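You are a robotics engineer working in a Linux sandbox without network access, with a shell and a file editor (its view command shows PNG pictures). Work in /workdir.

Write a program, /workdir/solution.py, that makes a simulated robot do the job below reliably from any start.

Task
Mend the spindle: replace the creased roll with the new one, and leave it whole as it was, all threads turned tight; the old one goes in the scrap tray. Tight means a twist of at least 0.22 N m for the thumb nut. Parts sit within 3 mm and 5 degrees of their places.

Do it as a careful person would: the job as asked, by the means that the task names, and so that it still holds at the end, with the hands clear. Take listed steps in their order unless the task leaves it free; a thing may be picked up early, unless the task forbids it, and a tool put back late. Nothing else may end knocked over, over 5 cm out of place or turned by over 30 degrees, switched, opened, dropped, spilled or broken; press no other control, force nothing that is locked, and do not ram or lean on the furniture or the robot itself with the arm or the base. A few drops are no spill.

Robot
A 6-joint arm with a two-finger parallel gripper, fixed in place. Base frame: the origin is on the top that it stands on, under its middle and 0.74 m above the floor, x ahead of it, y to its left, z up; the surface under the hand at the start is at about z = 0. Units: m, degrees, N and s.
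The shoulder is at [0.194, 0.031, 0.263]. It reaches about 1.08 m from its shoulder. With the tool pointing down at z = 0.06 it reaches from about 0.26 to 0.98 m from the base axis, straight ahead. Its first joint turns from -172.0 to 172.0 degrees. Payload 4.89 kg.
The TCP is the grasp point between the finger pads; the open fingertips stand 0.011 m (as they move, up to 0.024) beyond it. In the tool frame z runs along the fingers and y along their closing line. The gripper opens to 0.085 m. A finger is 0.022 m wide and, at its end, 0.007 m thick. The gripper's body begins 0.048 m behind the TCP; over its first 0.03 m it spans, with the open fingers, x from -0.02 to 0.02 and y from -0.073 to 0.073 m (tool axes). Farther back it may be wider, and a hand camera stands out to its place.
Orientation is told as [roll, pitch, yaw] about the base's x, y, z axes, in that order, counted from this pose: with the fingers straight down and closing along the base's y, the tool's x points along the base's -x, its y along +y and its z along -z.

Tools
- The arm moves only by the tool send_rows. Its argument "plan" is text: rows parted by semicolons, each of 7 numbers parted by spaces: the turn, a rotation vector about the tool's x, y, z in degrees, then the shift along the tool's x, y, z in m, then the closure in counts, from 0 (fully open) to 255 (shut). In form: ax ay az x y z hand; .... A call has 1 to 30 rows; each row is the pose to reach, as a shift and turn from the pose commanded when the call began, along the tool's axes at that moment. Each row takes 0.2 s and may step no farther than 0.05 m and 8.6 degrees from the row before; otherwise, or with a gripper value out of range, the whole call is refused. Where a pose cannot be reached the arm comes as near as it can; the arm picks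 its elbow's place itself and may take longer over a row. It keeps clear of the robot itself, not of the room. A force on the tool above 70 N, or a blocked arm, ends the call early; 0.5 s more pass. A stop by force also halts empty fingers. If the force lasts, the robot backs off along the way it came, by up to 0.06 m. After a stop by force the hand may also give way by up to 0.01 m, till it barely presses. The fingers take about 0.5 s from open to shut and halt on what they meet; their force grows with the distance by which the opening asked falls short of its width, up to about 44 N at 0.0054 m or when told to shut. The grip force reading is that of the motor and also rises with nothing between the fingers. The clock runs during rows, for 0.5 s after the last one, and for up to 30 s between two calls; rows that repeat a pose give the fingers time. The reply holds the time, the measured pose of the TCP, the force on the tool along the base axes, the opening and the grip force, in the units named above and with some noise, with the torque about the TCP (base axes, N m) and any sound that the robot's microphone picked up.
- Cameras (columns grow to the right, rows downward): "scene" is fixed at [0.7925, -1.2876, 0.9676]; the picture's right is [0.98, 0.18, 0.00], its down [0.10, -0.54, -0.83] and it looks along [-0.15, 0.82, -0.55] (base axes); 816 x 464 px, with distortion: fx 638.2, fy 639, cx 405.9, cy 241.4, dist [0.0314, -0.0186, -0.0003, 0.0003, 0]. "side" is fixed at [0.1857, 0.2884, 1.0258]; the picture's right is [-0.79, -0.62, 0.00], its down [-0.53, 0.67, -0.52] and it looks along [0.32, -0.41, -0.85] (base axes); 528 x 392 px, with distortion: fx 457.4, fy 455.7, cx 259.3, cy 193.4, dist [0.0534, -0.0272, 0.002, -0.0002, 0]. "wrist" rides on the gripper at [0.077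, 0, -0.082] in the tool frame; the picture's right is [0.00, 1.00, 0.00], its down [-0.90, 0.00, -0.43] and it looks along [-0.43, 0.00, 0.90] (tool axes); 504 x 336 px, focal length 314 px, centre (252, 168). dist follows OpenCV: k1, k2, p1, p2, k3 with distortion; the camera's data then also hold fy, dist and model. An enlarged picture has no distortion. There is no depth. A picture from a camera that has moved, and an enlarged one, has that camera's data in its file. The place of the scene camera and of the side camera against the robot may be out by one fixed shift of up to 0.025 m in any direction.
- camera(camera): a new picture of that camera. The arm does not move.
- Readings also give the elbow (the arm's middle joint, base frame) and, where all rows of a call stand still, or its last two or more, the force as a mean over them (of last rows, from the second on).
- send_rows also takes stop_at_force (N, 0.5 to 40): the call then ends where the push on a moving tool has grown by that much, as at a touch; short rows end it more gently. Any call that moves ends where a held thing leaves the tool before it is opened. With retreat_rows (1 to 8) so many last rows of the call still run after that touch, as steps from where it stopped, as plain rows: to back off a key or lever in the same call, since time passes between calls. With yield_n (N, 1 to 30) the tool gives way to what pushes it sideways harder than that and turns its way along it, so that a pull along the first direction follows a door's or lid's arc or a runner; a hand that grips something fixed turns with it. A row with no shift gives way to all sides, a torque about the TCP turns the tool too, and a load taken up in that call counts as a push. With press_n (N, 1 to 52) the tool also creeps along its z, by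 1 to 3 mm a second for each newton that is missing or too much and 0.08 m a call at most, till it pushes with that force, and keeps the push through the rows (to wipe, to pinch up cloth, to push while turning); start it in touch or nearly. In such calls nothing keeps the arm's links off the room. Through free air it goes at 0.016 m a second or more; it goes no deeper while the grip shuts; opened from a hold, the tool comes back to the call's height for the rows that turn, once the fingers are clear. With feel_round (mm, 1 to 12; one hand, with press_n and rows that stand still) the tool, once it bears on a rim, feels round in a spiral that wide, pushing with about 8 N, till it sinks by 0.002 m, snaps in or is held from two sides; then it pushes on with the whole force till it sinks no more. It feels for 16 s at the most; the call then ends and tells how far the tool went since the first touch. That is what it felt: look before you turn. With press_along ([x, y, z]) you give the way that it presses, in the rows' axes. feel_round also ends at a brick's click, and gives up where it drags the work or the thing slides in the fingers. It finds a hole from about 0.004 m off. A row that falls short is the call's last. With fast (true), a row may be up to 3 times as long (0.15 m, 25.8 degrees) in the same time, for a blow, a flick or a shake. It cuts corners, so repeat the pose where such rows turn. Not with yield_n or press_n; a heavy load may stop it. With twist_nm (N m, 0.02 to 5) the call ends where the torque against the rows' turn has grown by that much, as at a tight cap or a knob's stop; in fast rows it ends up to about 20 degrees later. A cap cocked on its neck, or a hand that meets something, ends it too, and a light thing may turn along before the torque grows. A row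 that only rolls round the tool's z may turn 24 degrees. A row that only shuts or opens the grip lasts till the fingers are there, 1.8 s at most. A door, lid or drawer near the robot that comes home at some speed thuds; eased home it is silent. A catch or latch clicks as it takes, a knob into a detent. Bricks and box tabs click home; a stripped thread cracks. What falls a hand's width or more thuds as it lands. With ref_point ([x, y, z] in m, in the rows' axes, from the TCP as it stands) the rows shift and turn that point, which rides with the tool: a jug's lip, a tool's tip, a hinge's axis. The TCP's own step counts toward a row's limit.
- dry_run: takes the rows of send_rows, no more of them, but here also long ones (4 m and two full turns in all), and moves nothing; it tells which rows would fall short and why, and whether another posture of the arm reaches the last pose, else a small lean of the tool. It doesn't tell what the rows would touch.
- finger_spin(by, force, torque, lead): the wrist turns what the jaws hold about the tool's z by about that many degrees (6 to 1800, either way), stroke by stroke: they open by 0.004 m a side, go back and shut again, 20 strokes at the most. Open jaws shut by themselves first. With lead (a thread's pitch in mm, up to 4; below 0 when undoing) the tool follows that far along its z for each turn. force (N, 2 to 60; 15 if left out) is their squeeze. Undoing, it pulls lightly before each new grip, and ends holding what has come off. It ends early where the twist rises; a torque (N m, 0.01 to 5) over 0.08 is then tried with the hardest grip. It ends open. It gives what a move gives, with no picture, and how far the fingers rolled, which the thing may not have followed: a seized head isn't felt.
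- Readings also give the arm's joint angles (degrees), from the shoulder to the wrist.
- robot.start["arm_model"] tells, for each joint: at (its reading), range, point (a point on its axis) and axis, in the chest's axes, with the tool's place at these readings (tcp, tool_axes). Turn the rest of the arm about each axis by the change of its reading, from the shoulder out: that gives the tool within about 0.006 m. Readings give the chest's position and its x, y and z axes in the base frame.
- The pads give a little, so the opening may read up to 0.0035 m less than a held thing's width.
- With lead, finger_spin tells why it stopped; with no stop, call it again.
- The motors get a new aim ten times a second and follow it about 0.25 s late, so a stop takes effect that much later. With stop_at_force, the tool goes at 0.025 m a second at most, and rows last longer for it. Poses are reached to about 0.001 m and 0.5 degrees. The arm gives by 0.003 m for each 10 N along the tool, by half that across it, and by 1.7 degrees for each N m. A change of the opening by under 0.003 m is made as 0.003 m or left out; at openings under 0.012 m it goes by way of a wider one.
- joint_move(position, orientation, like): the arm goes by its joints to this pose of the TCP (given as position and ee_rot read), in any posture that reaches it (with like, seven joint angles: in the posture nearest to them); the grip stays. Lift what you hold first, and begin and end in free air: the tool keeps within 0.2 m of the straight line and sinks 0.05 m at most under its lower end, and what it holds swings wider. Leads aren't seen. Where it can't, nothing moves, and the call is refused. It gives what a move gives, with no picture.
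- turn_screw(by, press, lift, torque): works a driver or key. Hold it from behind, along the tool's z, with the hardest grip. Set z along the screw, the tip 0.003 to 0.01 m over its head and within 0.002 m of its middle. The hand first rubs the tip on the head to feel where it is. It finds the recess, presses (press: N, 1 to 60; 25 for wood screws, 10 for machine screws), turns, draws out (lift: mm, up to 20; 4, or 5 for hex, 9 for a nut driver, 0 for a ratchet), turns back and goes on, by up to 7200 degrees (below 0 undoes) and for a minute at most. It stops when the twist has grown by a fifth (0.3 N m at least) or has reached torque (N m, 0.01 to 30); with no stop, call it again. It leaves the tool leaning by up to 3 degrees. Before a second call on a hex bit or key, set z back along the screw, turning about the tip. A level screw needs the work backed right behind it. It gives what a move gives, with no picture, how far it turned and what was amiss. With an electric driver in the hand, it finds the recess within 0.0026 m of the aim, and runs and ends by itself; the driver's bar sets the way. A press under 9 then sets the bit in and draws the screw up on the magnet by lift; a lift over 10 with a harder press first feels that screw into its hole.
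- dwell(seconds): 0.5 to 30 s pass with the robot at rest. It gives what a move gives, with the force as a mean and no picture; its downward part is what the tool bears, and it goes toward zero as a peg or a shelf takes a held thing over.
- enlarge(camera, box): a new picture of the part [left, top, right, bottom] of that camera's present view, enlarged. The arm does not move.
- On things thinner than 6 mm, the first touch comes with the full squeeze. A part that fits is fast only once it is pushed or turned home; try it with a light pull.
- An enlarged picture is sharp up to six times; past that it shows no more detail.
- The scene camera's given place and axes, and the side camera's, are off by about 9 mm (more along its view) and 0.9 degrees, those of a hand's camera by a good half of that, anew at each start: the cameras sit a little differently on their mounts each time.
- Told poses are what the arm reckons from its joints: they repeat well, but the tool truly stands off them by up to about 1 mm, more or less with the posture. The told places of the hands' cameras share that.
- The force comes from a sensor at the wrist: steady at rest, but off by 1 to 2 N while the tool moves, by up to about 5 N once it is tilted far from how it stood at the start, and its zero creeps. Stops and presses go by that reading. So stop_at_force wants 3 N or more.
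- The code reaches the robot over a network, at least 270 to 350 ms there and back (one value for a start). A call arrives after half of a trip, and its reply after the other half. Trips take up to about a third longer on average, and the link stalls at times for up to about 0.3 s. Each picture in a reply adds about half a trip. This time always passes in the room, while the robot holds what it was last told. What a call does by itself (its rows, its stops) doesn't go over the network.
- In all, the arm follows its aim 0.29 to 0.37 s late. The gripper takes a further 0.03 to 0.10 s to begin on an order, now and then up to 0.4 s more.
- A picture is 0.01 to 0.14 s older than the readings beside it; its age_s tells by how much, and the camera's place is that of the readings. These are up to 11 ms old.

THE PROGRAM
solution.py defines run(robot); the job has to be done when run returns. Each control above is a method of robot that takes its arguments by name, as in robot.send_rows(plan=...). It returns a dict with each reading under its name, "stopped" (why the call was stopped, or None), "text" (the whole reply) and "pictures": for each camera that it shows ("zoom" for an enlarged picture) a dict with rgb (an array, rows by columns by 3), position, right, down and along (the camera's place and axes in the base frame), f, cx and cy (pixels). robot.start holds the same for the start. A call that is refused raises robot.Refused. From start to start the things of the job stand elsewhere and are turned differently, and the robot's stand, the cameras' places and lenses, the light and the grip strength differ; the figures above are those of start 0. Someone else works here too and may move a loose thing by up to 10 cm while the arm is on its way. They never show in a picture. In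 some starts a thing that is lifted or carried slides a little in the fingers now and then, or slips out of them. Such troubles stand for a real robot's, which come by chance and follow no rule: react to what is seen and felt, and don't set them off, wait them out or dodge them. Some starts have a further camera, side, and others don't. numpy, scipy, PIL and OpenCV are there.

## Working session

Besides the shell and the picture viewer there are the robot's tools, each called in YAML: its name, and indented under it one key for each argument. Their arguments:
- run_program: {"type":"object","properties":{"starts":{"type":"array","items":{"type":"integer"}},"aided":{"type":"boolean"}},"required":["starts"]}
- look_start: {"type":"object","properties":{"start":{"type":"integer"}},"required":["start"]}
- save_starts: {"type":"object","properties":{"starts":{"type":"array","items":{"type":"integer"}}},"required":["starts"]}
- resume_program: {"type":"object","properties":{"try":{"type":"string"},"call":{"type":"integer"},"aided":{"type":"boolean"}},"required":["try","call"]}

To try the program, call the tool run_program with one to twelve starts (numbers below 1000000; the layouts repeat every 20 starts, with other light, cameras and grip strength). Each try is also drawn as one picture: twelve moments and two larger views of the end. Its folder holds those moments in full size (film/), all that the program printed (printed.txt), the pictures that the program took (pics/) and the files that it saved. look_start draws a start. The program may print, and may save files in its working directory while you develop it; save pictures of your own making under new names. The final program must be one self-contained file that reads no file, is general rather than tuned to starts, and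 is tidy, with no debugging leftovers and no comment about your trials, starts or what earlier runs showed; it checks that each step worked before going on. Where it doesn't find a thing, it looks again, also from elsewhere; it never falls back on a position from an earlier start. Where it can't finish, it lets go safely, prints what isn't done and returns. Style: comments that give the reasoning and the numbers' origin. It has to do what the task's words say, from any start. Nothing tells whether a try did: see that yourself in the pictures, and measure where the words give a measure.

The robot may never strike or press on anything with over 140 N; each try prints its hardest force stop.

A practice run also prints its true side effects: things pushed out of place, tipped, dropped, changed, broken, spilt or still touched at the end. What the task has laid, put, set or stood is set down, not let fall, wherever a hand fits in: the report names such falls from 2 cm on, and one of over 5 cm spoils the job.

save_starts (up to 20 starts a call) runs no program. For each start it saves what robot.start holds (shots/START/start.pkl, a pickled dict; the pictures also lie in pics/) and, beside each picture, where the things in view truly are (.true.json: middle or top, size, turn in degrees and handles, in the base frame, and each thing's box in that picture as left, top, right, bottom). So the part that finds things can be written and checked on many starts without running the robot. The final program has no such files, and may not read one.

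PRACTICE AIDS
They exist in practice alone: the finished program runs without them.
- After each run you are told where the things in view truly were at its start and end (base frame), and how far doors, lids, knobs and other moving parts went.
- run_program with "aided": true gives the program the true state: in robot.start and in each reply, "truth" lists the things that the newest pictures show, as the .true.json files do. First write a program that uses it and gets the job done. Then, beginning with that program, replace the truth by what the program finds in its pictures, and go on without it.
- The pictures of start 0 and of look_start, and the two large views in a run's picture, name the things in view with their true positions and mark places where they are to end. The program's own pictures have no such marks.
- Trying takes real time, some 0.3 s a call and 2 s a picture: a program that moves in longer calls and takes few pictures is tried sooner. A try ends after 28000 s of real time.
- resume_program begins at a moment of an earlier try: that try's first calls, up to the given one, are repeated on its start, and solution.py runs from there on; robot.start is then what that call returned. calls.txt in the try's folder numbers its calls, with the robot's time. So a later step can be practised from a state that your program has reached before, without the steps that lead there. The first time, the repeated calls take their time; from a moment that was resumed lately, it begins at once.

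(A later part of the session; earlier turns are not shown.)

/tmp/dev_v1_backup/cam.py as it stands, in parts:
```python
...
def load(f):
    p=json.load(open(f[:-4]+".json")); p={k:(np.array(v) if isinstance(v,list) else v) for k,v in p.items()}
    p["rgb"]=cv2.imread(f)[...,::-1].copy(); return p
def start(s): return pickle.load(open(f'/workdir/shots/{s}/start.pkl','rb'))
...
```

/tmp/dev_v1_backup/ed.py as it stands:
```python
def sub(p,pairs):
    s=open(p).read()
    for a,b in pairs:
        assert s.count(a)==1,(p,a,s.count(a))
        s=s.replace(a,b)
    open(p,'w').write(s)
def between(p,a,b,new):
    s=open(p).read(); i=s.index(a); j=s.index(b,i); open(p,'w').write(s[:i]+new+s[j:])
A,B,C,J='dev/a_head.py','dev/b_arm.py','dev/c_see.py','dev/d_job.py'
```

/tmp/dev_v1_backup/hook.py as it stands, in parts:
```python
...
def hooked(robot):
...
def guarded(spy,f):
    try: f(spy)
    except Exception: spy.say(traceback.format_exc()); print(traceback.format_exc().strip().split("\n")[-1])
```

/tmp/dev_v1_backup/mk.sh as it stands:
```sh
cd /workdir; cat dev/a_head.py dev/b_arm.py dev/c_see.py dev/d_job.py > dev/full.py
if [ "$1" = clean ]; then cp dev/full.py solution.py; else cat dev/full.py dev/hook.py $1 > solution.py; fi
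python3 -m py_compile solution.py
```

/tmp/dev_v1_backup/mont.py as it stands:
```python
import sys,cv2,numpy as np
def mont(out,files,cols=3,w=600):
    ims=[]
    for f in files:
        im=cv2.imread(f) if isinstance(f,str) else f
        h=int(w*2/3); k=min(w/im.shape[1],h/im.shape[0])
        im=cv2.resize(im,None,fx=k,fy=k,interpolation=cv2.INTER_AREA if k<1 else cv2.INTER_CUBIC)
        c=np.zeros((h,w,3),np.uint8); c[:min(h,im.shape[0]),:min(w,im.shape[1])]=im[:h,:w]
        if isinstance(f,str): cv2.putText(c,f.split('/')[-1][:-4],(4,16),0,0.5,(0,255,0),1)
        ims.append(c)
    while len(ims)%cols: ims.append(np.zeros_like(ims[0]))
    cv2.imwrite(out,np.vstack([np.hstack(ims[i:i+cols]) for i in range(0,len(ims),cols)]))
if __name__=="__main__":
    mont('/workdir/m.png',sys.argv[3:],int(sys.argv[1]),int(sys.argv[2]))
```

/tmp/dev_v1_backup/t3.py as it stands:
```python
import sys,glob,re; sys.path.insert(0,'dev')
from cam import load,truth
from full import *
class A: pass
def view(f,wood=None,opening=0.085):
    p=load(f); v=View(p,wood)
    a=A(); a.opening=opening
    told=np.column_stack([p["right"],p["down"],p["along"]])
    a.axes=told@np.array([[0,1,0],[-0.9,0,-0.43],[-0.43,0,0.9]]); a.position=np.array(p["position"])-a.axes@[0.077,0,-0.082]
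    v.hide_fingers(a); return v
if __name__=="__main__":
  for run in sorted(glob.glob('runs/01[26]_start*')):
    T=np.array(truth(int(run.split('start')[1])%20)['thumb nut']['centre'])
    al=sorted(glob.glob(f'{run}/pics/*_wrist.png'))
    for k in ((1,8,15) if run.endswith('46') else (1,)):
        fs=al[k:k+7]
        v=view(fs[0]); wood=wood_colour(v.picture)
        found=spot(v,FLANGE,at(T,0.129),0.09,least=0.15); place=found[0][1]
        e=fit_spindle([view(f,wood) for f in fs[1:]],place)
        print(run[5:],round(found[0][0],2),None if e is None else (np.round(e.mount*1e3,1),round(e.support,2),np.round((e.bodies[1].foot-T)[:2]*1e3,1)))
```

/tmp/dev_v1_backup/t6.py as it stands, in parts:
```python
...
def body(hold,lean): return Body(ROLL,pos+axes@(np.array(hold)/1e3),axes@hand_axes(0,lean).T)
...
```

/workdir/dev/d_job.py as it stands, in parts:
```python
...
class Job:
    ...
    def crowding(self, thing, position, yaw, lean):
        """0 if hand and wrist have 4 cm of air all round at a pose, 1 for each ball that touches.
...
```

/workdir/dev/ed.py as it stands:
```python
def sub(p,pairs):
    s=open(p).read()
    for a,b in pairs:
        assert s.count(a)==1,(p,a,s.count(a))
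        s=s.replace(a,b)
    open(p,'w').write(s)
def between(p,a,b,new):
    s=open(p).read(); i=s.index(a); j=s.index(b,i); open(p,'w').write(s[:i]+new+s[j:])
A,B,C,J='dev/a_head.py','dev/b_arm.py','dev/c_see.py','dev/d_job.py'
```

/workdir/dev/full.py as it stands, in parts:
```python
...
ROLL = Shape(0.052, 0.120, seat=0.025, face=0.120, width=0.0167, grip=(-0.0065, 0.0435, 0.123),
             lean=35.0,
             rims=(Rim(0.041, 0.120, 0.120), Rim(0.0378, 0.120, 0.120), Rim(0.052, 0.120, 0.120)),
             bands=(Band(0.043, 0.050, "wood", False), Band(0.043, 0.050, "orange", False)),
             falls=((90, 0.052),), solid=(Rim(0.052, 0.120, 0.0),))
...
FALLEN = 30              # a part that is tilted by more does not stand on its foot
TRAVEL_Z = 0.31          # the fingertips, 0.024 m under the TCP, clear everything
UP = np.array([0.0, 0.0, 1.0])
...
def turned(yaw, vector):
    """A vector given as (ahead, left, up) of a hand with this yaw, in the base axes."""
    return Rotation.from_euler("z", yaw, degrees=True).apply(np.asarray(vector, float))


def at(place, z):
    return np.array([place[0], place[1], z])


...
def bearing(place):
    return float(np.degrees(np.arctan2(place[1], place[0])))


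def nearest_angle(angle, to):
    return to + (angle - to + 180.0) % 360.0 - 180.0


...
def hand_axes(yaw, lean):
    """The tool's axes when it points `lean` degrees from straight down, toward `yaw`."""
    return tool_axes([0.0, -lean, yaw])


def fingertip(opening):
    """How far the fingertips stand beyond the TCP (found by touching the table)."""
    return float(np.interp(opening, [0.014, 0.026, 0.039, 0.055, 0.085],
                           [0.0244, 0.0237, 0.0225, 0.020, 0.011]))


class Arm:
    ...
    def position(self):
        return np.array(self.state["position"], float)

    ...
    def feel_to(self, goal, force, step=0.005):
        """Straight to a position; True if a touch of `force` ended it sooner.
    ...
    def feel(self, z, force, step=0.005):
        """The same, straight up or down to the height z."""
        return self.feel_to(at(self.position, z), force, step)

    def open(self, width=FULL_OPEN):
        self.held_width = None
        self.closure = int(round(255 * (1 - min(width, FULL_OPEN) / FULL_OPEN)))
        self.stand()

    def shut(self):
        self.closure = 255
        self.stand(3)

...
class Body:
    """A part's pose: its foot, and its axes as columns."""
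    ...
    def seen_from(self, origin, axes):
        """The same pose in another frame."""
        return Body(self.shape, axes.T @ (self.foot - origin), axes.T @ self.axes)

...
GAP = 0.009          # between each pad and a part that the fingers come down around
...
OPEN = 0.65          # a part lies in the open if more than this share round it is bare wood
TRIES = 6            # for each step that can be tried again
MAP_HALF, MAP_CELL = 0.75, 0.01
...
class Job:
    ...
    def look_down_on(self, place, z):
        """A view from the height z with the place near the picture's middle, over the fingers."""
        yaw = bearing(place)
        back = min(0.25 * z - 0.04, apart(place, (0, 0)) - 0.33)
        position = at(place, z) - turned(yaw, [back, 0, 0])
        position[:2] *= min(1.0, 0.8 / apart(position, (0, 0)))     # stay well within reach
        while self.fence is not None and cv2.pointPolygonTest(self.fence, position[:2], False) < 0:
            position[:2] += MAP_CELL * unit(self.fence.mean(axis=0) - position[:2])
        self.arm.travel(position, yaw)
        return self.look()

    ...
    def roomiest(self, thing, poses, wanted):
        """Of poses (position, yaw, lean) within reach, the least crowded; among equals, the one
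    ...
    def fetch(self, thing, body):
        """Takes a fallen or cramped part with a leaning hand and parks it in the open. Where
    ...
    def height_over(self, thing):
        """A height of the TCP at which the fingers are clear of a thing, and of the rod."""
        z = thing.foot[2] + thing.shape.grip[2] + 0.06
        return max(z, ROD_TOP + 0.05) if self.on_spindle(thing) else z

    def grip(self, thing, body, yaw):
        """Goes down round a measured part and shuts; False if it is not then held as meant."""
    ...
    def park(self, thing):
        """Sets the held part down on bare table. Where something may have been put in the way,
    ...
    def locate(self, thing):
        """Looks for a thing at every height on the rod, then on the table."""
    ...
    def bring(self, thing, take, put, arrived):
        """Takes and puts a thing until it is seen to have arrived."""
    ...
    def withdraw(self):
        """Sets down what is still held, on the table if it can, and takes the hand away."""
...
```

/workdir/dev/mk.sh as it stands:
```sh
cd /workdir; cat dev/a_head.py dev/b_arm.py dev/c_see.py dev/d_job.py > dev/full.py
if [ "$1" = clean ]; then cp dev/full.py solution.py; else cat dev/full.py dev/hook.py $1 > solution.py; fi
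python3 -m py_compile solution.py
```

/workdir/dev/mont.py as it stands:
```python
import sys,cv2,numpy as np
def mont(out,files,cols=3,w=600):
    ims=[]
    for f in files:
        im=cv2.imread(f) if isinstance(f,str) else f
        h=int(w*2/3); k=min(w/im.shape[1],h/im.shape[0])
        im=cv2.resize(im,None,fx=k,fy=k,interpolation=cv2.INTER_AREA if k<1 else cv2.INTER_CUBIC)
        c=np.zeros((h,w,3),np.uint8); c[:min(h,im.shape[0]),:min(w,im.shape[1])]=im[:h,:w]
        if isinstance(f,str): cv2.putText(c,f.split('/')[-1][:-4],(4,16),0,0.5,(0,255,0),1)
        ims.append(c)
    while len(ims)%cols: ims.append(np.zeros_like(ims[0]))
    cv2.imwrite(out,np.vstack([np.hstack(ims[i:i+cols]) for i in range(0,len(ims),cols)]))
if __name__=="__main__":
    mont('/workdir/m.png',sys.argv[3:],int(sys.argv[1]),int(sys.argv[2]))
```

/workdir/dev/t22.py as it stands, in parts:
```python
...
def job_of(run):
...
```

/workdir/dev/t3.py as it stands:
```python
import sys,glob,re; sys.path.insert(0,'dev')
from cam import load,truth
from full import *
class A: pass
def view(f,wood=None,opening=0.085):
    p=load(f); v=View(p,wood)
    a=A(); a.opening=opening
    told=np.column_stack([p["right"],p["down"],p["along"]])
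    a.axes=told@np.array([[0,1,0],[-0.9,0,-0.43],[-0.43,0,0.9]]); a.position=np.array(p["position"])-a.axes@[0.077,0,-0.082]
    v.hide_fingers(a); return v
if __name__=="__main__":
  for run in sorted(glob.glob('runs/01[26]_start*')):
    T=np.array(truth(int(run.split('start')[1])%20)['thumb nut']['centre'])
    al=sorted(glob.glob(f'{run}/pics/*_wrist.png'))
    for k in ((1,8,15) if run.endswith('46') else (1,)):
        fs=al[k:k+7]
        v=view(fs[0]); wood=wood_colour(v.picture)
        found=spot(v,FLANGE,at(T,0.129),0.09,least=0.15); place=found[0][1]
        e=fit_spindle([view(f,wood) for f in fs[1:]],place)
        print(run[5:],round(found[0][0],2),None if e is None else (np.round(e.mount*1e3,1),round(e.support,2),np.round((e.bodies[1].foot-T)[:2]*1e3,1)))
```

View /workdir/m.png

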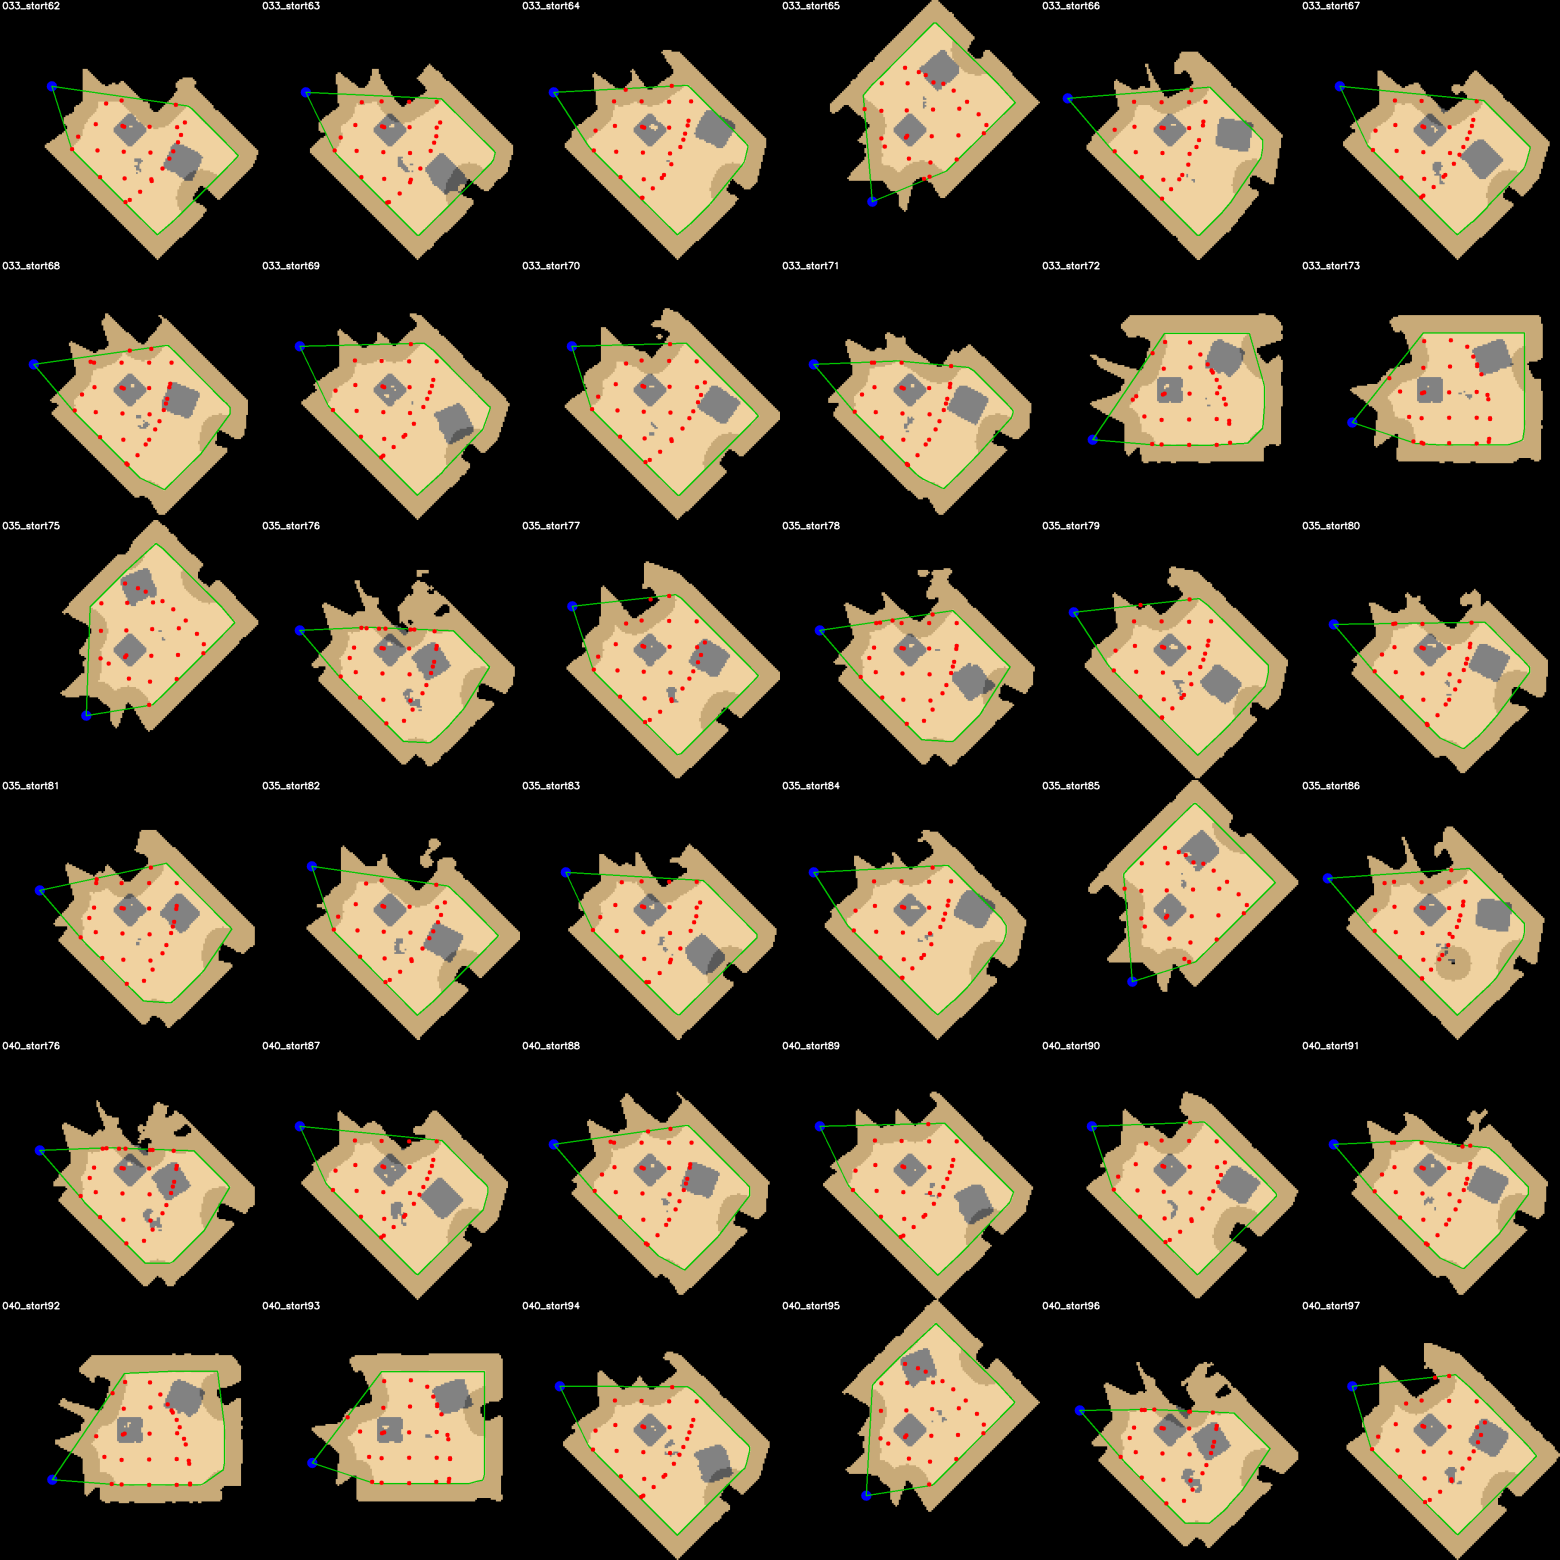

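```bash
cd /workdir; cat > /tmp/e.py <<'E'
import sys; sys.path.insert(0,'dev')
from ed import *
sub(J,[("""        while self.fence is not None and cv2.pointPolygonTest(self.fence, position[:2], False) < 0:
""","""        while (self.fence is not None
               and cv2.pointPolygonTest(self.fence, position[:2], True) < -MAP_CELL):
""")])
E
python3 /tmp/e.py; sh dev/mk.sh; cat > dev/t25.py <<'E'
import sys,base64,zlib; sys.path.insert(0,'/workdir/dev')
from t22 import *
j,_=job_of(sys.argv[1])
st={k:getattr(j,k) for k in ("mount","wood","axis","tray","tray_yaw","bare","room","fence")}
open('dev/state.py','w').write("\nimport pickle,zlib,base64\nSTATE=pickle.loads(zlib.decompress(base64.b64decode(%r)))\n"%base64.b64encode(zlib.compress(pickle.dumps(st))))
print(j.axis,j.tray,j.tray_yaw,j.mount)
E
python3 dev/t25.py 042_start108
cat > dev/x6.py <<'E'
def _go(robot):
    j=Job(robot); j.__dict__.update(STATE); robot.job=j
    j.arm.closure=int(255*(1-j.arm.opening/0.085))
    for t in (j.sleeve,j.flange,j.new): t.foot=at(j.axis,t.shape.seat)
    j.sleeve.foot=at(j.axis,0); j.nut.foot=np.array([0.449,-0.339,0]); j.old.foot=np.array([0.84,-0.208,0.004])
    j.locate(j.sleeve)
    for s in j.steps[-2:]: j.bring(*s[1:])
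    print("done",j.torque); j.withdraw()
def run(robot):
    import copy
    spy=hooked(robot); guarded(spy,_go)
E
sh dev/mk.sh "dev/state.py dev/x6.py"; grep -n 'arm_model\|chest position' dev/full.py
```

```text
[ 0.55869776 -0.14878749  0.        ] [ 0.83869776 -0.20878749  0.004     ] 66.0 [-4.72570818e-05  1.02640330e-03  5.90541345e-03  8.07405122e-03
  1.05035117e-02  5.99635512e-03]
277:        base = np.add(start["chest position"], start["arm_model"]["point"][0])
```

resume_program:
  try: "042_start108"
  call: 189
  aided: true

```text
start 108: the program ran to its end; ended at 925 s after 174 calls; force stops 0; side effects: none; picture: runs/044_start108/film.png
truly, at the start (base frame, m): lower flange middle [0.559, -0.148, 0.041], turned -45.0 degrees; new roll middle [0.62, -0.338, 0.06], turned 31.0 degrees; upper flange middle [0.559, -0.148, 0.153], turned -45.0 degrees; brake sleeve middle [0.559, -0.148, 0.188], turned -45.0 degrees; thumb nut middle [0.559, -0.148, 0.212], turned -45.0 degrees; creased roll middle [0.559, -0.148, 0.085], turned -45.0 degrees; film scrap top [0.836, -0.207, 0.004], turned -22.0 degrees
truly, at the end (base frame, m): lower flange middle [0.558, -0.149, 0.041], turned -47.0 degrees; new roll middle [0.558, -0.15, 0.085], turned 101.0 degrees; upper flange middle [0.558, -0.149, 0.153], turned -45.0 degrees; brake sleeve middle [0.751, -0.154, 0.013], turned -17.0 degrees; thumb nut middle [0.449, -0.339, 0.012], turned -86.0 degrees; creased roll middle [0.854, -0.213, 0.064], turned -164.0 degrees; film scrap top [0.837, -0.207, 0.004], turned -22.0 degrees; scrap tray middle [0.837, -0.207, 0.018], turned -22.0 degrees
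<run_path>.Unfinished: the brake sleeve could not be gripped
```

```bash
cd /workdir; dev/L 044_start108 | head -n 40; sed -n '/fetch/,$p' runs/044_start108/log.txt | head -n 24 | cut -c1-220
```

```text
[6] find brake sleeve
[10] recognise brake sleeve at [ 0.678 -0.181  0.   ] sup [0.18, 0.29] NONE
[12] recognise brake sleeve at [ 0.704 -0.194  0.   ] sup [0.08, 0.35] NONE
[14] recognise brake sleeve at [ 0.692 -0.216  0.   ] sup [0.09, 0.31] NONE
[16] recognise brake sleeve at [ 0.596 -0.249  0.   ] sup [0.07, 0.31] NONE
[20] recognise brake sleeve at [ 0.69  -0.192  0.   ] sup [0.02, 0.28] NONE
[22] recognise brake sleeve at [ 0.694 -0.156  0.   ] sup [0.02, 0.39] NONE
[24] recognise brake sleeve at [ 0.647 -0.092  0.   ] sup [0.07, 0.31] NONE
[28] recognise brake sleeve at [0.628 0.12  0.   ] sup [0.08, 0.38] NONE
[30] recognise brake sleeve at [0.584 0.152 0.   ] sup [0.16, 0.27] NONE
[34] recognise brake sleeve at [ 0.669 -0.158  0.   ] sup [0.08, 0.31] NONE
[38] recognise brake sleeve at [ 0.468 -0.147  0.   ] sup [0.11, 0.42] NONE
[42] recognise brake sleeve at [ 0.737 -0.152  0.   ] sup [0.17, 0.93] tilt 90 head 73 err [-0.4 -0.6 -0. ] tilt 90 yaw -17.0
[42] confirm brake sleeve 
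[46] recognise brake sleeve at [ 0.751 -0.155  0.   ] sup [0.18, 0.87] tilt 90 head 73 err [-0.5 -0.1 -0. ] tilt 90 yaw -17.0
[46] locate brake sleeve [ 0.7505 -0.1541  0.    ] err [-0.5 -0.1 -1. ] tilt 90 yaw -17.0
[46] pick brake sleeve
[46] find brake sleeve
[50] recognise brake sleeve at [ 0.737 -0.147  0.   ] sup [0.24, 0.88] tilt 90 head 73 err [-0.3 -0.4 -0. ] tilt 90 yaw -17.0
[50] confirm brake sleeve 
[54] recognise brake sleeve at [ 0.751 -0.154  0.   ] sup [0.29, 0.82] tilt 91 head 73 err [-0.6 -0.5  0.1] tilt 90 yaw -17.0
[54] fetch brake sleeve 
[56] EXC in roomiest Unfinished('the arm has no room at a place of the brake sleeve')
[58] roomiest brake sleeve [ 0.76  -0.157  0.03 ] yaw -17 lean -20 crowd 21.59
[63] MOVED creased roll [ 0.84  -0.208  0.064] -> [ 0.848 -0.211  0.064] tilt 0 hand [0.7765, -0.1629, 0.0909]
[65] find brake sleeve
[69] recognise brake sleeve at [ 0.736 -0.154  0.   ] sup [0.2, 0.9] tilt 90 head 73 err [-0.1 -0.7  0.1] tilt 90 yaw -17.0
[69] confirm brake sleeve 
[73] recognise brake sleeve at [ 0.751 -0.155  0.   ] sup [0.22, 0.86] tilt 90 head 73 err [-0.3 -0.2 -0. ] tilt 90 yaw -17.0
[73] fetch brake sleeve 
[75] EXC in roomiest Unfinished('the arm has no room at a place of the brake sleeve')
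[77] roomiest brake sleeve [ 0.76  -0.157  0.03 ] yaw -17 lean -20 crowd 21.68
[84] find brake sleeve
[88] recognise brake sleeve at [ 0.737 -0.148  0.   ] sup [0.21, 0.9] tilt 90 head -107 err [-0.  -0.6 -0. ] tilt 90 yaw -17.0
[88] confirm brake sleeve 
[92] recognise brake sleeve at [ 0.751 -0.155  0.   ] sup [0.19, 0.88] tilt 90 head 73 err [-0.5 -0.2  0. ] tilt 90 yaw -17.0
[92] fetch brake sleeve 
[94] EXC in roomiest Unfinished('the arm has no room at a place of the brake sleeve')
[96] roomiest brake sleeve [ 0.76  -0.157  0.03 ] yaw -17 lean -20 crowd 21.59
[101] MOVED creased roll [ 0.848 -0.211  0.064] -> [ 0.854 -0.213  0.064] tilt 0 hand [0.7725, -0.1607, 0.0634]
[54] fetch brake sleeve 
[55]   . send_rows  t 670.9 [0.7133, -0.1469, 0.3096] [0.1, 0.0, -11.4] F [-0.1, -0.2, 0.4] T [0.01, 0.01, 0.0] op 0.0444  
[56] EXC in roomiest Unfinished('the arm has no room at a place of the brake sleeve')
[58] roomiest brake sleeve [ 0.76  -0.157  0.03 ] yaw -17 lean -20 crowd 21.59
[59]   . send_rows  t 673.6 [0.7133, -0.1467, 0.3097] [0.1, 0.0, -11.4] F [-0.4, -0.2, 0.8] T [0.02, -0.05, 0.0] op 0.0444  
[60]   . send_rows  t 675.6 [0.7771, -0.1621, 0.3108] [-0.1, 20.1, -17.1] F [-2.0, -1.5, 0.6] T [0.18, -0.31, -0.1] op 0.0444  
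[61]   . send_rows {'stop_at_force': 4} t 682.7 [0.7759, -0.1632, 0.1606] [-0.1, 20.1, -17.1] F [-1.8, -1.3, 0.8] T [0.15, -0.29, -0.07] op 0.0444  
[62]   . send_rows {'stop_at_force': 4} t 686.2 [0.7766, -0.1634, 0.1048] [-0.1, 20.1, -17.1] F [-1.2, -1.4, -0.4] T [0.18, -0.15, -0.08] op 0.0444 STOP stopped in row 14: the force on the tool changed by as much as was 
[63]   . send_rows {'stop_at_force': 10} t 688.2 [0.7765, -0.1629, 0.0909] [-0.2, 19.9, -17.2] F [-1.5, -0.6, -0.2] T [0.06, -0.18, -0.05] op 0.0444 STOP stopped in row 5: the force on the tool changed by as much as was 
[63] MOVED creased roll [ 0.84  -0.208  0.064] -> [ 0.848 -0.211  0.064] tilt 0 hand [0.7765, -0.1629, 0.0909]
[64]   . send_rows {'stop_at_force': 10} t 695.3 [0.7769, -0.1628, 0.2407] [-0.2, 19.9, -17.2] F [-0.8, -1.1, -0.6] T [0.14, -0.08, -0.07] op 0.0444  
[65]   . send_rows {'stop_at_force': 10} t 699.0 [0.7772, -0.1627, 0.3093] [-0.2, 19.9, -17.2] F [-1.4, -1.4, -0.4] T [0.17, -0.17, -0.08] op 0.0444  
[65] find brake sleeve
[66]   . send_rows  t 701.0 [0.7127, -0.1466, 0.3102] [0.0, 0.2, -11.5] F [-0.5, -0.9, 1.3] T [0.13, -0.06, 0.01] op 0.0444  
[69] recognise brake sleeve at [ 0.736 -0.154  0.   ] sup [0.2, 0.9] tilt 90 head 73 err [-0.1 -0.7  0.1] tilt 90 yaw -17.0
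[69] confirm brake sleeve 
[70]   . send_rows  t 706.3 [0.7242, -0.1007, 0.3102] [0.0, -0.1, -7.8] F [0.5, -0.9, 0.4] T [0.12, 0.07, 0.01] op 0.0444  
[73] recognise brake sleeve at [ 0.751 -0.155  0.   ] sup [0.22, 0.86] tilt 90 head 73 err [-0.3 -0.2 -0. ] tilt 90 yaw -17.0
[73] fetch brake sleeve 
[74]   . send_rows  t 711.3 [0.7139, -0.1468, 0.3098] [0.2, -0.1, -11.9] F [0.3, -0.4, 0.0] T [0.04, 0.06, 0.01] op 0.0444  
[75] EXC in roomiest Unfinished('the arm has no room at a place of the brake sleeve')
[77] roomiest brake sleeve [ 0.76  -0.157  0.03 ] yaw -17 lean -20 crowd 21.68
[78]   . send_rows  t 713.8 [0.7139, -0.1466, 0.3099] [0.1, -0.1, -11.9] F [0.3, 0.0, 0.2] T [-0.01, 0.06, 0.01] op 0.0444  
[79]   . send_rows  t 715.9 [0.777, -0.1617, 0.3103] [0.0, 19.9, -16.6] F [-1.3, -1.2, 0.1] T [0.14, -0.19, -0.06] op 0.0444  
```

```bash
cd /workdir; grep -h "roomiest" runs/03[3-9]*/log.txt runs/04[0-3]*/log.txt | grep crowd | sed -E 's/.*roomiest ([a-z]+ [a-z]+) .*lean (-?[0-9]+) crowd (.*)/\3 \1 \2/' | sort -n -r | awk 'NR<=14{printf "%s; ",$0} END{print NR}'; cat > dev/t26.py <<'E'
import sys,pickle; sys.path.insert(0,'/workdir/dev')
from t22 import *
exec(open('dev/state.py').read())
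st=pickle.load(open('shots/8/start.pkl','rb'))
j=Job(NS(start=st)); j.__dict__.update(STATE)
for t in (j.sleeve,j.flange,j.new): t.foot=at(j.axis,t.shape.seat)
j.nut.foot=np.array([0.449,-0.339,0]); j.old.foot=np.array([0.84,-0.208,0.004])
M=np.array([0.751,-0.154,0.013])
if __name__=="__main__":
  for top in (163,-17):
    for L in (0,5,10,15,20,30,40,50):
        out=[]
        for yaw,lean in ((top,-L),(top+180,L)):
            tips=M+turned(top,[0.002,0,-0.005]); tips[2]=max(tips[2],0.003+0.011*abs(np.sin(np.radians(lean))))
            p=tips-fingertip(0.026)*hand_axes(yaw,lean)[:,2]
            out.append((nearest_angle(yaw,bearing(p)),lean,round(j.crowding(j.sleeve,p,nearest_angle(yaw,bearing(p)),lean),1)))
        print(top,out)
E
python3 dev/t26.py
```

```text
26.55 thumb nut 29; 8.99 thumb nut -20; 8.22 upper flange 0; 7.41 brake sleeve 0; 7.14 thumb nut 35; 5.89 upper flange 0; 5.28 upper flange 0; 5.25 upper flange 0; 5.21 upper flange -0; 5.21 upper flange -0; 5.17 brake sleeve 0; 4.94 thumb nut -60; 4.47 brake sleeve -20; 3.75 brake sleeve 0; 767
163 [(163.0, 0, 19.8), (-17.00000000000003, 0, 9.9)]
163 [(163.0, -5, inf), (-16.999999999999943, 5, inf)]
163 [(163.0, -10, inf), (-17.000000000000057, 10, inf)]
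163 [(162.99999999999994, -15, inf), (-16.999999999999915, 15, inf)]
163 [(163.0, -20, inf), (-16.99999999999997, 20, inf)]
163 [(163.0, -30, inf), (-16.99999999999997, 30, inf)]
163 [(163.0, -40, inf), (-17.0, 40, inf)]
163 [(163.0, -50, inf), (-17.0, 50, inf)]
-17 [(-17.0, 0, 10.1), (163.0, 0, 20.2)]
-17 [(-17.0, -5, 11.6), (163.00000000000006, 5, 23.2)]
-17 [(-17.0, -10, 14.2), (163.0, 10, 25.9)]
-17 [(-17.0, -15, 17.7), (163.0, 15, 29.3)]
-17 [(-17.0, -20, 21.7), (163.0, 20, 33.6)]
-17 [(-17.0, -30, 31.8), (163.0, 30, 44.2)]
-17 [(-17.0, -40, 41.8), (163.0, 40, 58.3)]
-17 [(-17.0, -50, 58.7), (163.00000000000006, 50, 77.7)]
```

```bash
cd /workdir; f=$(grep -l "crowd 26.55" runs/*/log.txt); echo $f; grep -v '  \. ' $f | grep -B6 -A6 "crowd 26.55" | cut -c1-170
```

```text
runs/035_start76/log.txt
[286] pick thumb nut
[286] find thumb nut
[290] recognise thumb nut at [ 0.605 -0.109  0.   ] sup [0.17, 0.28] NONE
[292] recognise thumb nut at [ 0.772 -0.08   0.   ] sup [0.12, 0.33] NONE
[294] recognise thumb nut at [ 0.633 -0.025  0.   ] sup [0.11, 0.42] tilt 86 head -68 err [ 144.1   66.9 -193.3] tilt 0 yaw -95.0
[294] stand_up thumb nut 
[296] roomiest thumb nut [ 0.672 -0.058  0.033] yaw 112 lean 29 crowd 26.55
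[303] find thumb nut
[307] recognise thumb nut at [ 0.607 -0.11   0.   ] sup [0.16, 0.31] NONE
[309] recognise thumb nut at [ 0.65  -0.014  0.   ] sup [0.14, 0.41] NONE
[311] recognise thumb nut at [0.595 0.049 0.   ] sup [0.17, 0.28] NONE
[313] recognise thumb nut at [ 0.658 -0.148  0.   ] sup [0.23, 0.28] NONE
[315] recognise thumb nut at [ 0.816 -0.14   0.   ] sup [0.2, 0.83] NONE
```

```bash
cd /workdir; cat > /tmp/e.py <<'E'
import sys; sys.path.insert(0,'dev')
from ed import *
between(J,"            for yaw, lean in ((top, -max(0.6","    def fetch(self",'''            ways = [(top, -max(0.6 * turn, 20)), (top + 180, max(0.4 * turn, 20))]
            for yaw, lean in ways if turn else ways + [(top, 0), (top + 180, 0)]:
                if shape is ROLL and lean > -45:      # a finger has to enter its core lengthwise
                    continue
                tips = (body.middle + turned(top, [max(0.003, shape.height / 2 - 0.017), 0, -0.005])
                        + turned(yaw, [0, shape.grip[1], 0]))
                tips[2] = max(tips[2], 0.003 + 0.011 * abs(np.sin(np.radians(lean))))
                poses.append((tips - fingertip(shape.width) * hand_axes(yaw, lean)[:, 2],
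                              nearest_angle(yaw, bearing(tips)), lean))
        # Fingers right beside a tray's wall score about 10; at 15 the hand's body would touch.
        return self.roomiest(thing, [pose for pose in poses if self.crowding(thing, *pose) < 15],
                             bearing(body.middle))

''')
between(J,"        if not (arm.feel_to(before, 4) or","    def height_over(self",'''        if not arm.feel_to(before, 4):
            if not arm.feel_to(goal, 4, step=0.004):
                arm.shut()
            if abs(arm.opening - shape.width) < 0.004:
                axes = Rotation.from_euler("yz", [-np.sign(lean) * turn, yaw], degrees=True)
                foot = body.middle - axes.apply(UP * shape.height / 2)
                self.hold = Body(shape, foot, axes.as_matrix()).seen_from(arm.position, arm.axes)
                self.held, arm.held_width = thing, shape.width
            else:
                arm.open(shape.width + 2 * GAP)
            arm.feel_to(before, 10)       # away from whatever the part lay against
        if self.held is None:
            arm.feel(TRAVEL_Z, 10)
        else:
            self.park(thing)

''')
E
python3 /tmp/e.py; sh dev/mk.sh "dev/state.py dev/x6.py"; awk 'length>100' dev/full.py
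```

```text
(no output)
```

resume_program:
  try: "042_start108"
  call: 189
  aided: true

```text
start 108: the program ran to its end; ended at 786 s after 110 calls; force stops 0; side effects: film sleeve is still touched; picture: runs/045_start108/film.png
truly, at the start (base frame, m): lower flange middle [0.559, -0.148, 0.041], turned -45.0 degrees; new roll middle [0.62, -0.338, 0.06], turned 31.0 degrees; upper flange middle [0.559, -0.148, 0.153], turned -45.0 degrees; brake sleeve middle [0.559, -0.148, 0.188], turned -45.0 degrees; thumb nut middle [0.559, -0.148, 0.212], turned -45.0 degrees; creased roll middle [0.559, -0.148, 0.085], turned -45.0 degrees; film scrap top [0.836, -0.207, 0.004], turned -22.0 degrees
truly, at the end (base frame, m): lower flange middle [0.558, -0.149, 0.041], turned -47.0 degrees; new roll middle [0.558, -0.15, 0.085], turned 101.0 degrees; upper flange middle [0.558, -0.149, 0.153], turned -45.0 degrees; brake sleeve middle [0.751, -0.154, 0.062], turned -16.0 degrees; thumb nut middle [0.449, -0.339, 0.012], turned -86.0 degrees; creased roll middle [0.84, -0.208, 0.064], turned -165.0 degrees; scrap tray middle [0.837, -0.207, 0.018], turned -22.0 degrees
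KeyError: 'scene'
```

```bash
cd /workdir; sed -i 's|^    j.arm.closure=.*|&\n    robot.start=dict(robot.start,pictures=robot.camera(camera="scene")["pictures"])|' dev/x6.py; sh dev/mk.sh "dev/state.py dev/x6.py"
```

```text
(no output)
```

resume_program:
  try: "042_start108"
  call: 189
  aided: true

```text
start 108: the program ran to its end; ended at 1339 s after 315 calls; force stops 0; side effects: none; picture: runs/046_start108/film.png
truly, at the start (base frame, m): lower flange middle [0.559, -0.148, 0.041], turned -45.0 degrees; new roll middle [0.62, -0.338, 0.06], turned 31.0 degrees; upper flange middle [0.559, -0.148, 0.153], turned -45.0 degrees; brake sleeve middle [0.559, -0.148, 0.188], turned -45.0 degrees; thumb nut middle [0.559, -0.148, 0.212], turned -45.0 degrees; creased roll middle [0.559, -0.148, 0.085], turned -45.0 degrees; film scrap top [0.836, -0.207, 0.004], turned -22.0 degrees
truly, at the end (base frame, m): lower flange middle [0.558, -0.149, 0.04], turned -47.0 degrees; new roll middle [0.558, -0.15, 0.085], turned 101.0 degrees; upper flange middle [0.558, -0.149, 0.152], turned -45.0 degrees; brake sleeve middle [0.558, -0.149, 0.188], turned -7.0 degrees; thumb nut middle [0.559, -0.148, 0.212], turned -128.0 degrees; creased roll middle [0.84, -0.208, 0.064], turned -165.0 degrees
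done 0.38
```

```bash
cd /workdir; dev/L 046_start108 | sed -n '/fetch/,$p' | cut -c1-150
```

```text
[59] fetch brake sleeve 
[61] EXC in roomiest Unfinished('the arm has no room at a place of the brake sleeve')
[63] roomiest brake sleeve [ 0.748 -0.154  0.032] yaw -17 lean 0 crowd 9.74
[72] find brake sleeve
[76] recognise brake sleeve at [ 0.737 -0.147  0.   ] sup [0.26, 0.89] tilt 90 head -107 err [-0.2 -0.4 -0. ] tilt 90 yaw -17.0
[76] confirm brake sleeve 
[80] recognise brake sleeve at [ 0.751 -0.154  0.   ] sup [0.19, 0.89] tilt 90 head -107 err [-0.5 -0.4 -0. ] tilt 90 yaw -17.0
[80] fetch brake sleeve 
[82] EXC in roomiest Unfinished('the arm has no room at a place of the brake sleeve')
[84] roomiest brake sleeve [ 0.748 -0.154  0.032] yaw -17 lean 0 crowd 9.76
[93] find brake sleeve
[97] recognise brake sleeve at [ 0.737 -0.148  0.   ] sup [0.26, 0.88] tilt 90 head 73 err [-0.5 -0.5  0. ] tilt 90 yaw -17.0
[97] confirm brake sleeve 
[101] recognise brake sleeve at [ 0.751 -0.154  0.   ] sup [0.26, 0.85] tilt 90 head 73 err [-0.4 -0.2 -0. ] tilt 90 yaw -17.0
[101] fetch brake sleeve 
[103] EXC in roomiest Unfinished('the arm has no room at a place of the brake sleeve')
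[105] roomiest brake sleeve [ 0.748 -0.153  0.032] yaw -17 lean 0 crowd 9.73
[112] park brake sleeve
[114] roomiest brake sleeve [ 0.546 -0.418  0.031] yaw -15 lean 0 crowd 0.04
[115] still_bare True
[118] check_hold hold [16.7  0.7 15. ] lean 21.1 True sup 0.48 err [-14.8   4.7  15.3] tilt 90 yaw -16.0
[122] check_hold hold [21.4  0.8 10.4] lean 35.6 True sup 1.00 err [-22.3   6.5  10.8] tilt 90 yaw 165.0
[122] lower (0.0, 0.022) -> 0.0122 hold [21.4  0.8 10.4] lean 35.6 None sup 1.00 err [-22.3   6.5  10.8] tilt 90 yaw 165.0
[124] find brake sleeve
[128] recognise brake sleeve at [ 0.539 -0.418  0.   ] sup [0.15, 0.37] NONE
[130] recognise brake sleeve at [ 0.551 -0.418  0.   ] sup [0.28, 0.94] tilt 90 head -105 err [-0.1 -0.8 -0.2] tilt 90 yaw 165.0
[130] confirm brake sleeve 
[134] recognise brake sleeve at [ 0.553 -0.422  0.   ] sup [0.38, 0.9] tilt 90 head 75 err [-0.4 -0.6 -0.2] tilt 90 yaw 165.0
[134] fetch brake sleeve 
[138] roomiest brake sleeve [ 0.548 -0.438  0.029] yaw 75 lean 36 crowd 8.37
[145] park brake sleeve
[151] roomiest brake sleeve [ 0.564 -0.431  0.029] yaw -5 lean -54 crowd 0.00
[152] still_bare False
[153] SLID brake sleeve [-4.7  0.1 23.1 90. ] -> [-5.   0.2 23.4  1. ] z 0.153 t 867.8 held since 859.0
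[155] check_hold hold [-14.5  -0.2  30.9] lean -53.3 True sup 0.86 err [-0.3 -0.4 -0.1] tilt 1 yaw 70.0
[157] STOP stopped in row 24: the held thing left the tool; the commanded pose is now the measured one
[157] SLID brake sleeve [-4.8 -0.3 23.2  1. ] -> [-34.8  27.8  18.6  90. ] z 0.013 t 878.3 held since 859.0
[157] EXC in lower Lost()
[157] EXC in park Lost()
[157] EXC in fetch Lost()
[157] EXC in pick Lost()
[157] recover brake sleeve
[160] seated brake sleeve False
[160] pick brake sleeve
[160] find brake sleeve
[164] recognise brake sleeve at [ 0.574 -0.397  0.   ] sup [0.19, 0.94] tilt 90 head -24 err [ 0.  -0.3 -0.1] tilt 90 yaw -114.0
[164] confirm brake sleeve 
[168] recognise brake sleeve at [ 0.576 -0.396  0.   ] sup [0.27, 0.98] tilt 90 head 156 err [-0.2 -0.4 -0.3] tilt 90 yaw -114.0
[168] fetch brake sleeve 
[174] roomiest brake sleeve [ 0.56  -0.389  0.029] yaw -24 lean 36 crowd 2.63
[181] park brake sleeve
[187] roomiest brake sleeve [ 0.564 -0.431  0.029] yaw -5 lean -54 crowd 0.00
[188] still_bare True
[189] SLID brake sleeve [-5.6 -0.  23.1 90. ] -> [-4.90e+00 -1.00e-01  2.30e+01  1.79e+02] z 0.034 t 940.0 held since 931.4
[191] check_hold hold [-15.4  -0.4  30.1] lean -53.9 True sup 0.89 err [ 0.5 -0.4  0.4] tilt 179 yaw -126.0
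[193] lower (0.0, 0.022) -> -0.0005 hold [-15.4  -0.4  30.1] lean -53.9 None sup 0.89 err [ 0.6 -0.7 -0.5] tilt 180 yaw -126.0
[195] find brake sleeve
[198] recognise brake sleeve at [ 0.547 -0.429  0.   ] sup [0.94] tilt 0 head 0 err [-0.2 -0.6  0. ] tilt 180 yaw -126.0
[200] roomiest brake sleeve [ 0.548 -0.429  0.03 ] yaw -40 lean 0 crowd 0.15
[206] recognise brake sleeve at [ 0.548 -0.429  0.   ] sup [0.99] tilt 0 head 0 err [ 0.5 -0.5  0. ] tilt 180 yaw -126.0
[206] sight brake sleeve ok
[213] check_hold hold [-0.4 -0.4 29.9] lean 0.5 True sup 1.00 err [-0.1 -0.7 -0.6] tilt 180 yaw -126.0
[213] stack brake sleeve
[215] roomiest brake sleeve [ 0.558 -0.148  0.206] yaw -15 lean 0 crowd 3.23
[216] HEARD ['heard: thud']
[216] STOP stopped in row 12: the held thing left the tool; the commanded pose is now the measured one
[216] EXC in stack Lost()
[216] recover brake sleeve
[218] seated brake sleeve False
[218] pick brake sleeve
[218] find brake sleeve
[222] recognise brake sleeve at [ 0.699 -0.143  0.   ] sup [0.03, 0.25] NONE
[224] recognise brake sleeve at [ 0.648 -0.194  0.   ] sup [0.07, 0.31] NONE
[226] recognise brake sleeve at [ 0.678 -0.175  0.   ] sup [0.07, 0.25] NONE
[230] recognise brake sleeve at [ 0.439 -0.198  0.   ] sup [0.22, 0.76] tilt 90 head -50 err [-0.  -0.4  0. ] tilt 90 yaw -140.0
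[230] confirm brake sleeve 
[234] recognise brake sleeve at [ 0.435 -0.194  0.   ] sup [0.18, 0.89] tilt 90 head 130 err [-0.4 -0.4 -0.2] tilt 90 yaw -140.0
[234] fetch brake sleeve 
[238] roomiest brake sleeve [ 0.449 -0.211  0.026] yaw -50 lean -54 crowd 8.38
[245] park brake sleeve
[247] roomiest brake sleeve [ 0.61  -0.46   0.034] yaw -45 lean 36 crowd 0.00
[248] still_bare True
[249] STOP stopped in row 25: the held thing left the tool; the commanded pose is now the measured one
[249] SLID brake sleeve [ 2.5 -0.  25.  90. ] -> [ 12.5   0.9  45.2 180. ] z 0.012 t 1047.7 held since 1040.6
[249] EXC in park Lost()
[249] EXC in fetch Lost()
[249] EXC in pick Lost()
[249] recover brake sleeve
[252] seated brake sleeve False
[252] pick brake sleeve
[252] find brake sleeve
[255] recognise brake sleeve at [ 0.621 -0.471  0.   ] sup [0.96] tilt 0 head 0 err [-0.5 -0.6  0. ] tilt 180 yaw -66.0
[257] roomiest brake sleeve [ 0.622 -0.471  0.03 ] yaw -70 lean 0 crowd 0.00
[263] recognise brake sleeve at [ 0.622 -0.471  0.   ] sup [0.98] tilt 0 head 0 err [-0.1 -0.3  0. ] tilt 180 yaw -66.0
[263] sight brake sleeve ok
[268] check_hold hold [-0.1 -0.1 31. ] lean 0.5 True sup 0.99 err [-0.1 -0.5 -0.4] tilt 180 yaw -66.0
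[268] stack brake sleeve
[270] roomiest brake sleeve [ 0.558 -0.149  0.207] yaw -15 lean 0 crowd 3.07
[273] check_hold hold [-0.2 -0.  30.7] lean 0.4 True sup 0.97 err [ 0.1  0.  -0.6] tilt 179 yaw -11.0
[275] lower (0.176, 0.216) -> 0.0000 hold [-0.2 -0.  30.7] lean 0.4 None sup 0.97 err [ 0.9 -0.1  0. ] tilt 180 yaw -6.0
[280] locate brake sleeve [ 0.5587 -0.1489  0.1751] err [ 0.7  0.1 -0.9] tilt 180 yaw -6.0
[280] seated brake sleeve True
[280] take_nut thumb nut
[280] pick thumb nut
[280] find thumb nut
[283] recognise thumb nut at [ 0.448 -0.34   0.   ] sup [0.87] tilt 0 head 0 err [-1.1 -0.7  0. ] tilt 0 yaw -86.0
[285] roomiest thumb nut [ 0.448 -0.34   0.03 ] yaw -15 lean 0 crowd 0.16
[291] recognise thumb nut at [ 0.45 -0.34  0.  ] sup [0.98] tilt 0 head 0 err [-0.7 -0.2  0. ] tilt 0 yaw -86.0
[291] sight thumb nut ok
[297] check_hold hold [ 0.2 -0.5 29.3] lean -0.4 True sup 0.93 err [ 0.2 -0.6  0.1] tilt 0 yaw -86.0
[297] screw_on thumb nut
[299] roomiest thumb nut [ 0.559 -0.148  0.238] yaw -15 lean -0 crowd 0.64
[302] check_hold hold [ 0.4 -0.4 28.9] lean -0.2 True sup 0.81 err [0.  0.5 0.8] tilt 1 yaw -86.0
[304] lower (0.209, 0.216) -> 0.0004 hold [ 0.4 -0.4 28.9] lean -0.2 None sup 0.81 err [-0.7 -0.7  0.4] tilt 0 yaw -86.0
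[307] STOP the twist at the wrist rose to the torque asked for
[307] MOVED thumb nut [ 0.559 -0.148  0.217] -> [ 0.559 -0.148  0.212] tilt 0 hand [0.5586, -0.1486, 0.2316]
[314] locate thumb nut [ 0.5584 -0.1487  0.2007] err [-0.6 -0.7  0.7] tilt 0 yaw -128.0
[314] seated thumb nut True
[314] fastened True torque 0.38
```

```bash
cd /workdir; grep -E '^\[(6[6-9]|70|8[7-9]|9[01]|10[89]|11[0-2])\]   \.' runs/046_start108/log.txt | sed -E 's/T \[[^]]*\]//' | cut -c1-150
cat > /tmp/e.py <<'E'
import sys; sys.path.insert(0,'dev')
from ed import *
sub(J,[("""            if abs(arm.opening - shape.width) < 0.004:
                axes = Rotation.from_euler("yz", [-np.sign(lean) * turn, yaw], degrees=True)
                foot = body.middle - axes.apply(UP * shape.height / 2)
                self.hold = Body(shape, foot, axes.as_matrix()).seen_from(arm.position, arm.axes)
""","""            if -0.006 < arm.opening - shape.width < 0.004:      # its ends read 4 mm less
                axes = Rotation.from_euler("yz", [-np.sign(lean) * turn, yaw], degrees=True)
                foot = body.middle - axes.apply(UP * shape.height / 2)
                # It is carried as if the swing stood it up. If it does not, no fit is to count.
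                model = shape if body.tilt - turn < FALLEN else replace(shape, least=1.0)
                self.hold = Body(model, foot, axes.as_matrix()).seen_from(arm.position, arm.axes)
"""),("TRIES = 6 ","TRIES = 8 ")])
E
python3 /tmp/e.py; sh dev/mk.sh "dev/state.py dev/x6.py"; awk 'length>100' dev/full.py
```

```text
[66]   . send_rows {'stop_at_force': 4} t 687.5 [0.748, -0.1538, 0.1616] [-0.1, 0.0, -16.9] F [-0.1, -1.0, 0.5]  op 0.0444  
[67]   . send_rows {'stop_at_force': 4} t 691.6 [0.7486, -0.154, 0.081] [-0.1, 0.0, -16.9] F [-0.5, -0.1, 0.5]  op 0.0444  
[68]   . send_rows {'stop_at_force': 4} t 695.1 [0.748, -0.1529, 0.0397] [-0.2, -0.1, -16.9] F [0.3, -1.0, 0.9]  op 0.0444 STOP stopped in row 13: the
[69]   . send_rows  t 696.5 [0.7471, -0.1533, 0.0398] [-0.1, 0.0, -16.9] F [0.1, -1.1, 0.4]  op 0.0444  
[70]   . send_rows {'stop_at_force': 10} t 699.2 [0.7481, -0.1537, 0.0824] [-0.1, 0.0, -16.9] F [0.4, -0.4, 0.1]  op 0.0444  
[87]   . send_rows {'stop_at_force': 4} t 733.2 [0.7486, -0.1539, 0.1617] [-0.2, 0.1, -16.6] F [-0.2, -0.9, 1.0]  op 0.0444  
[88]   . send_rows {'stop_at_force': 4} t 737.6 [0.748, -0.1534, 0.0813] [-0.1, 0.1, -16.6] F [-0.6, -1.0, 0.5]  op 0.0444  
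[89]   . send_rows {'stop_at_force': 4} t 741.2 [0.748, -0.1536, 0.0399] [-0.2, 0.0, -16.6] F [-0.2, -0.5, -0.2]  op 0.0444 STOP stopped in row 13: th
[90]   . send_rows  t 742.6 [0.748, -0.1537, 0.0403] [-0.2, 0.0, -16.7] F [-0.6, -0.5, 0.0]  op 0.0444  
[91]   . send_rows {'stop_at_force': 10} t 745.4 [0.7473, -0.1532, 0.0817] [-0.2, 0.1, -16.6] F [-0.4, -0.9, -0.2]  op 0.0444  
[108]   . send_rows {'stop_at_force': 4} t 779.3 [0.7481, -0.1533, 0.1612] [-0.2, 0.0, -16.5] F [-0.6, -0.7, 0.6]  op 0.0444  
[109]   . send_rows {'stop_at_force': 4} t 783.5 [0.7484, -0.1536, 0.082] [-0.2, 0.0, -16.5] F [-0.2, -0.8, 0.8]  op 0.0444  
[110]   . send_rows {'stop_at_force': 4} t 787.1 [0.7479, -0.1533, 0.0317] [-0.2, 0.0, -16.5] F [0.1, -1.3, 1.1]  op 0.0444  
[111]   . send_rows  t 789.1 [0.7479, -0.1534, 0.0316] [-0.2, -0.1, -16.8] F [0.4, -0.8, 0.3]  op 0.024  
[112]   . send_rows {'stop_at_force': 10} t 792.3 [0.7477, -0.1533, 0.0817] [-0.2, 0.0, -16.8] F [0.6, -0.2, -0.3]  op 0.024  
```

```bash
cd /workdir; cat > /tmp/e.py <<'E'
import sys; sys.path.insert(0,'dev')
from ed import *
sub(J,[("""            if -0.006 < arm.opening - shape.width < 0.004:      # its ends read 4 mm less
""","""            if abs(arm.opening - shape.width) < 0.004:
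"""),
("""                tips = (body.middle + turned(top, [max(0.003, shape.height / 2 - 0.017), 0, -0.005])
                        + turned(yaw, [0, shape.grip[1], 0]))
""","""                # Off the middle, toward the hand's side; upright, by enough to pass a tray's rim.
                aside = max(0.003 if lean else 0.006, shape.height / 2 - 0.017)
                tips = (body.middle + turned(top, [aside, 0, -0.005])
                        + turned(yaw, [0, shape.grip[1], 0]))
""")])
E
python3 /tmp/e.py; sh dev/mk.sh "dev/state.py dev/x6.py"; awk 'length>100' dev/full.py
```

```text
(no output)
```

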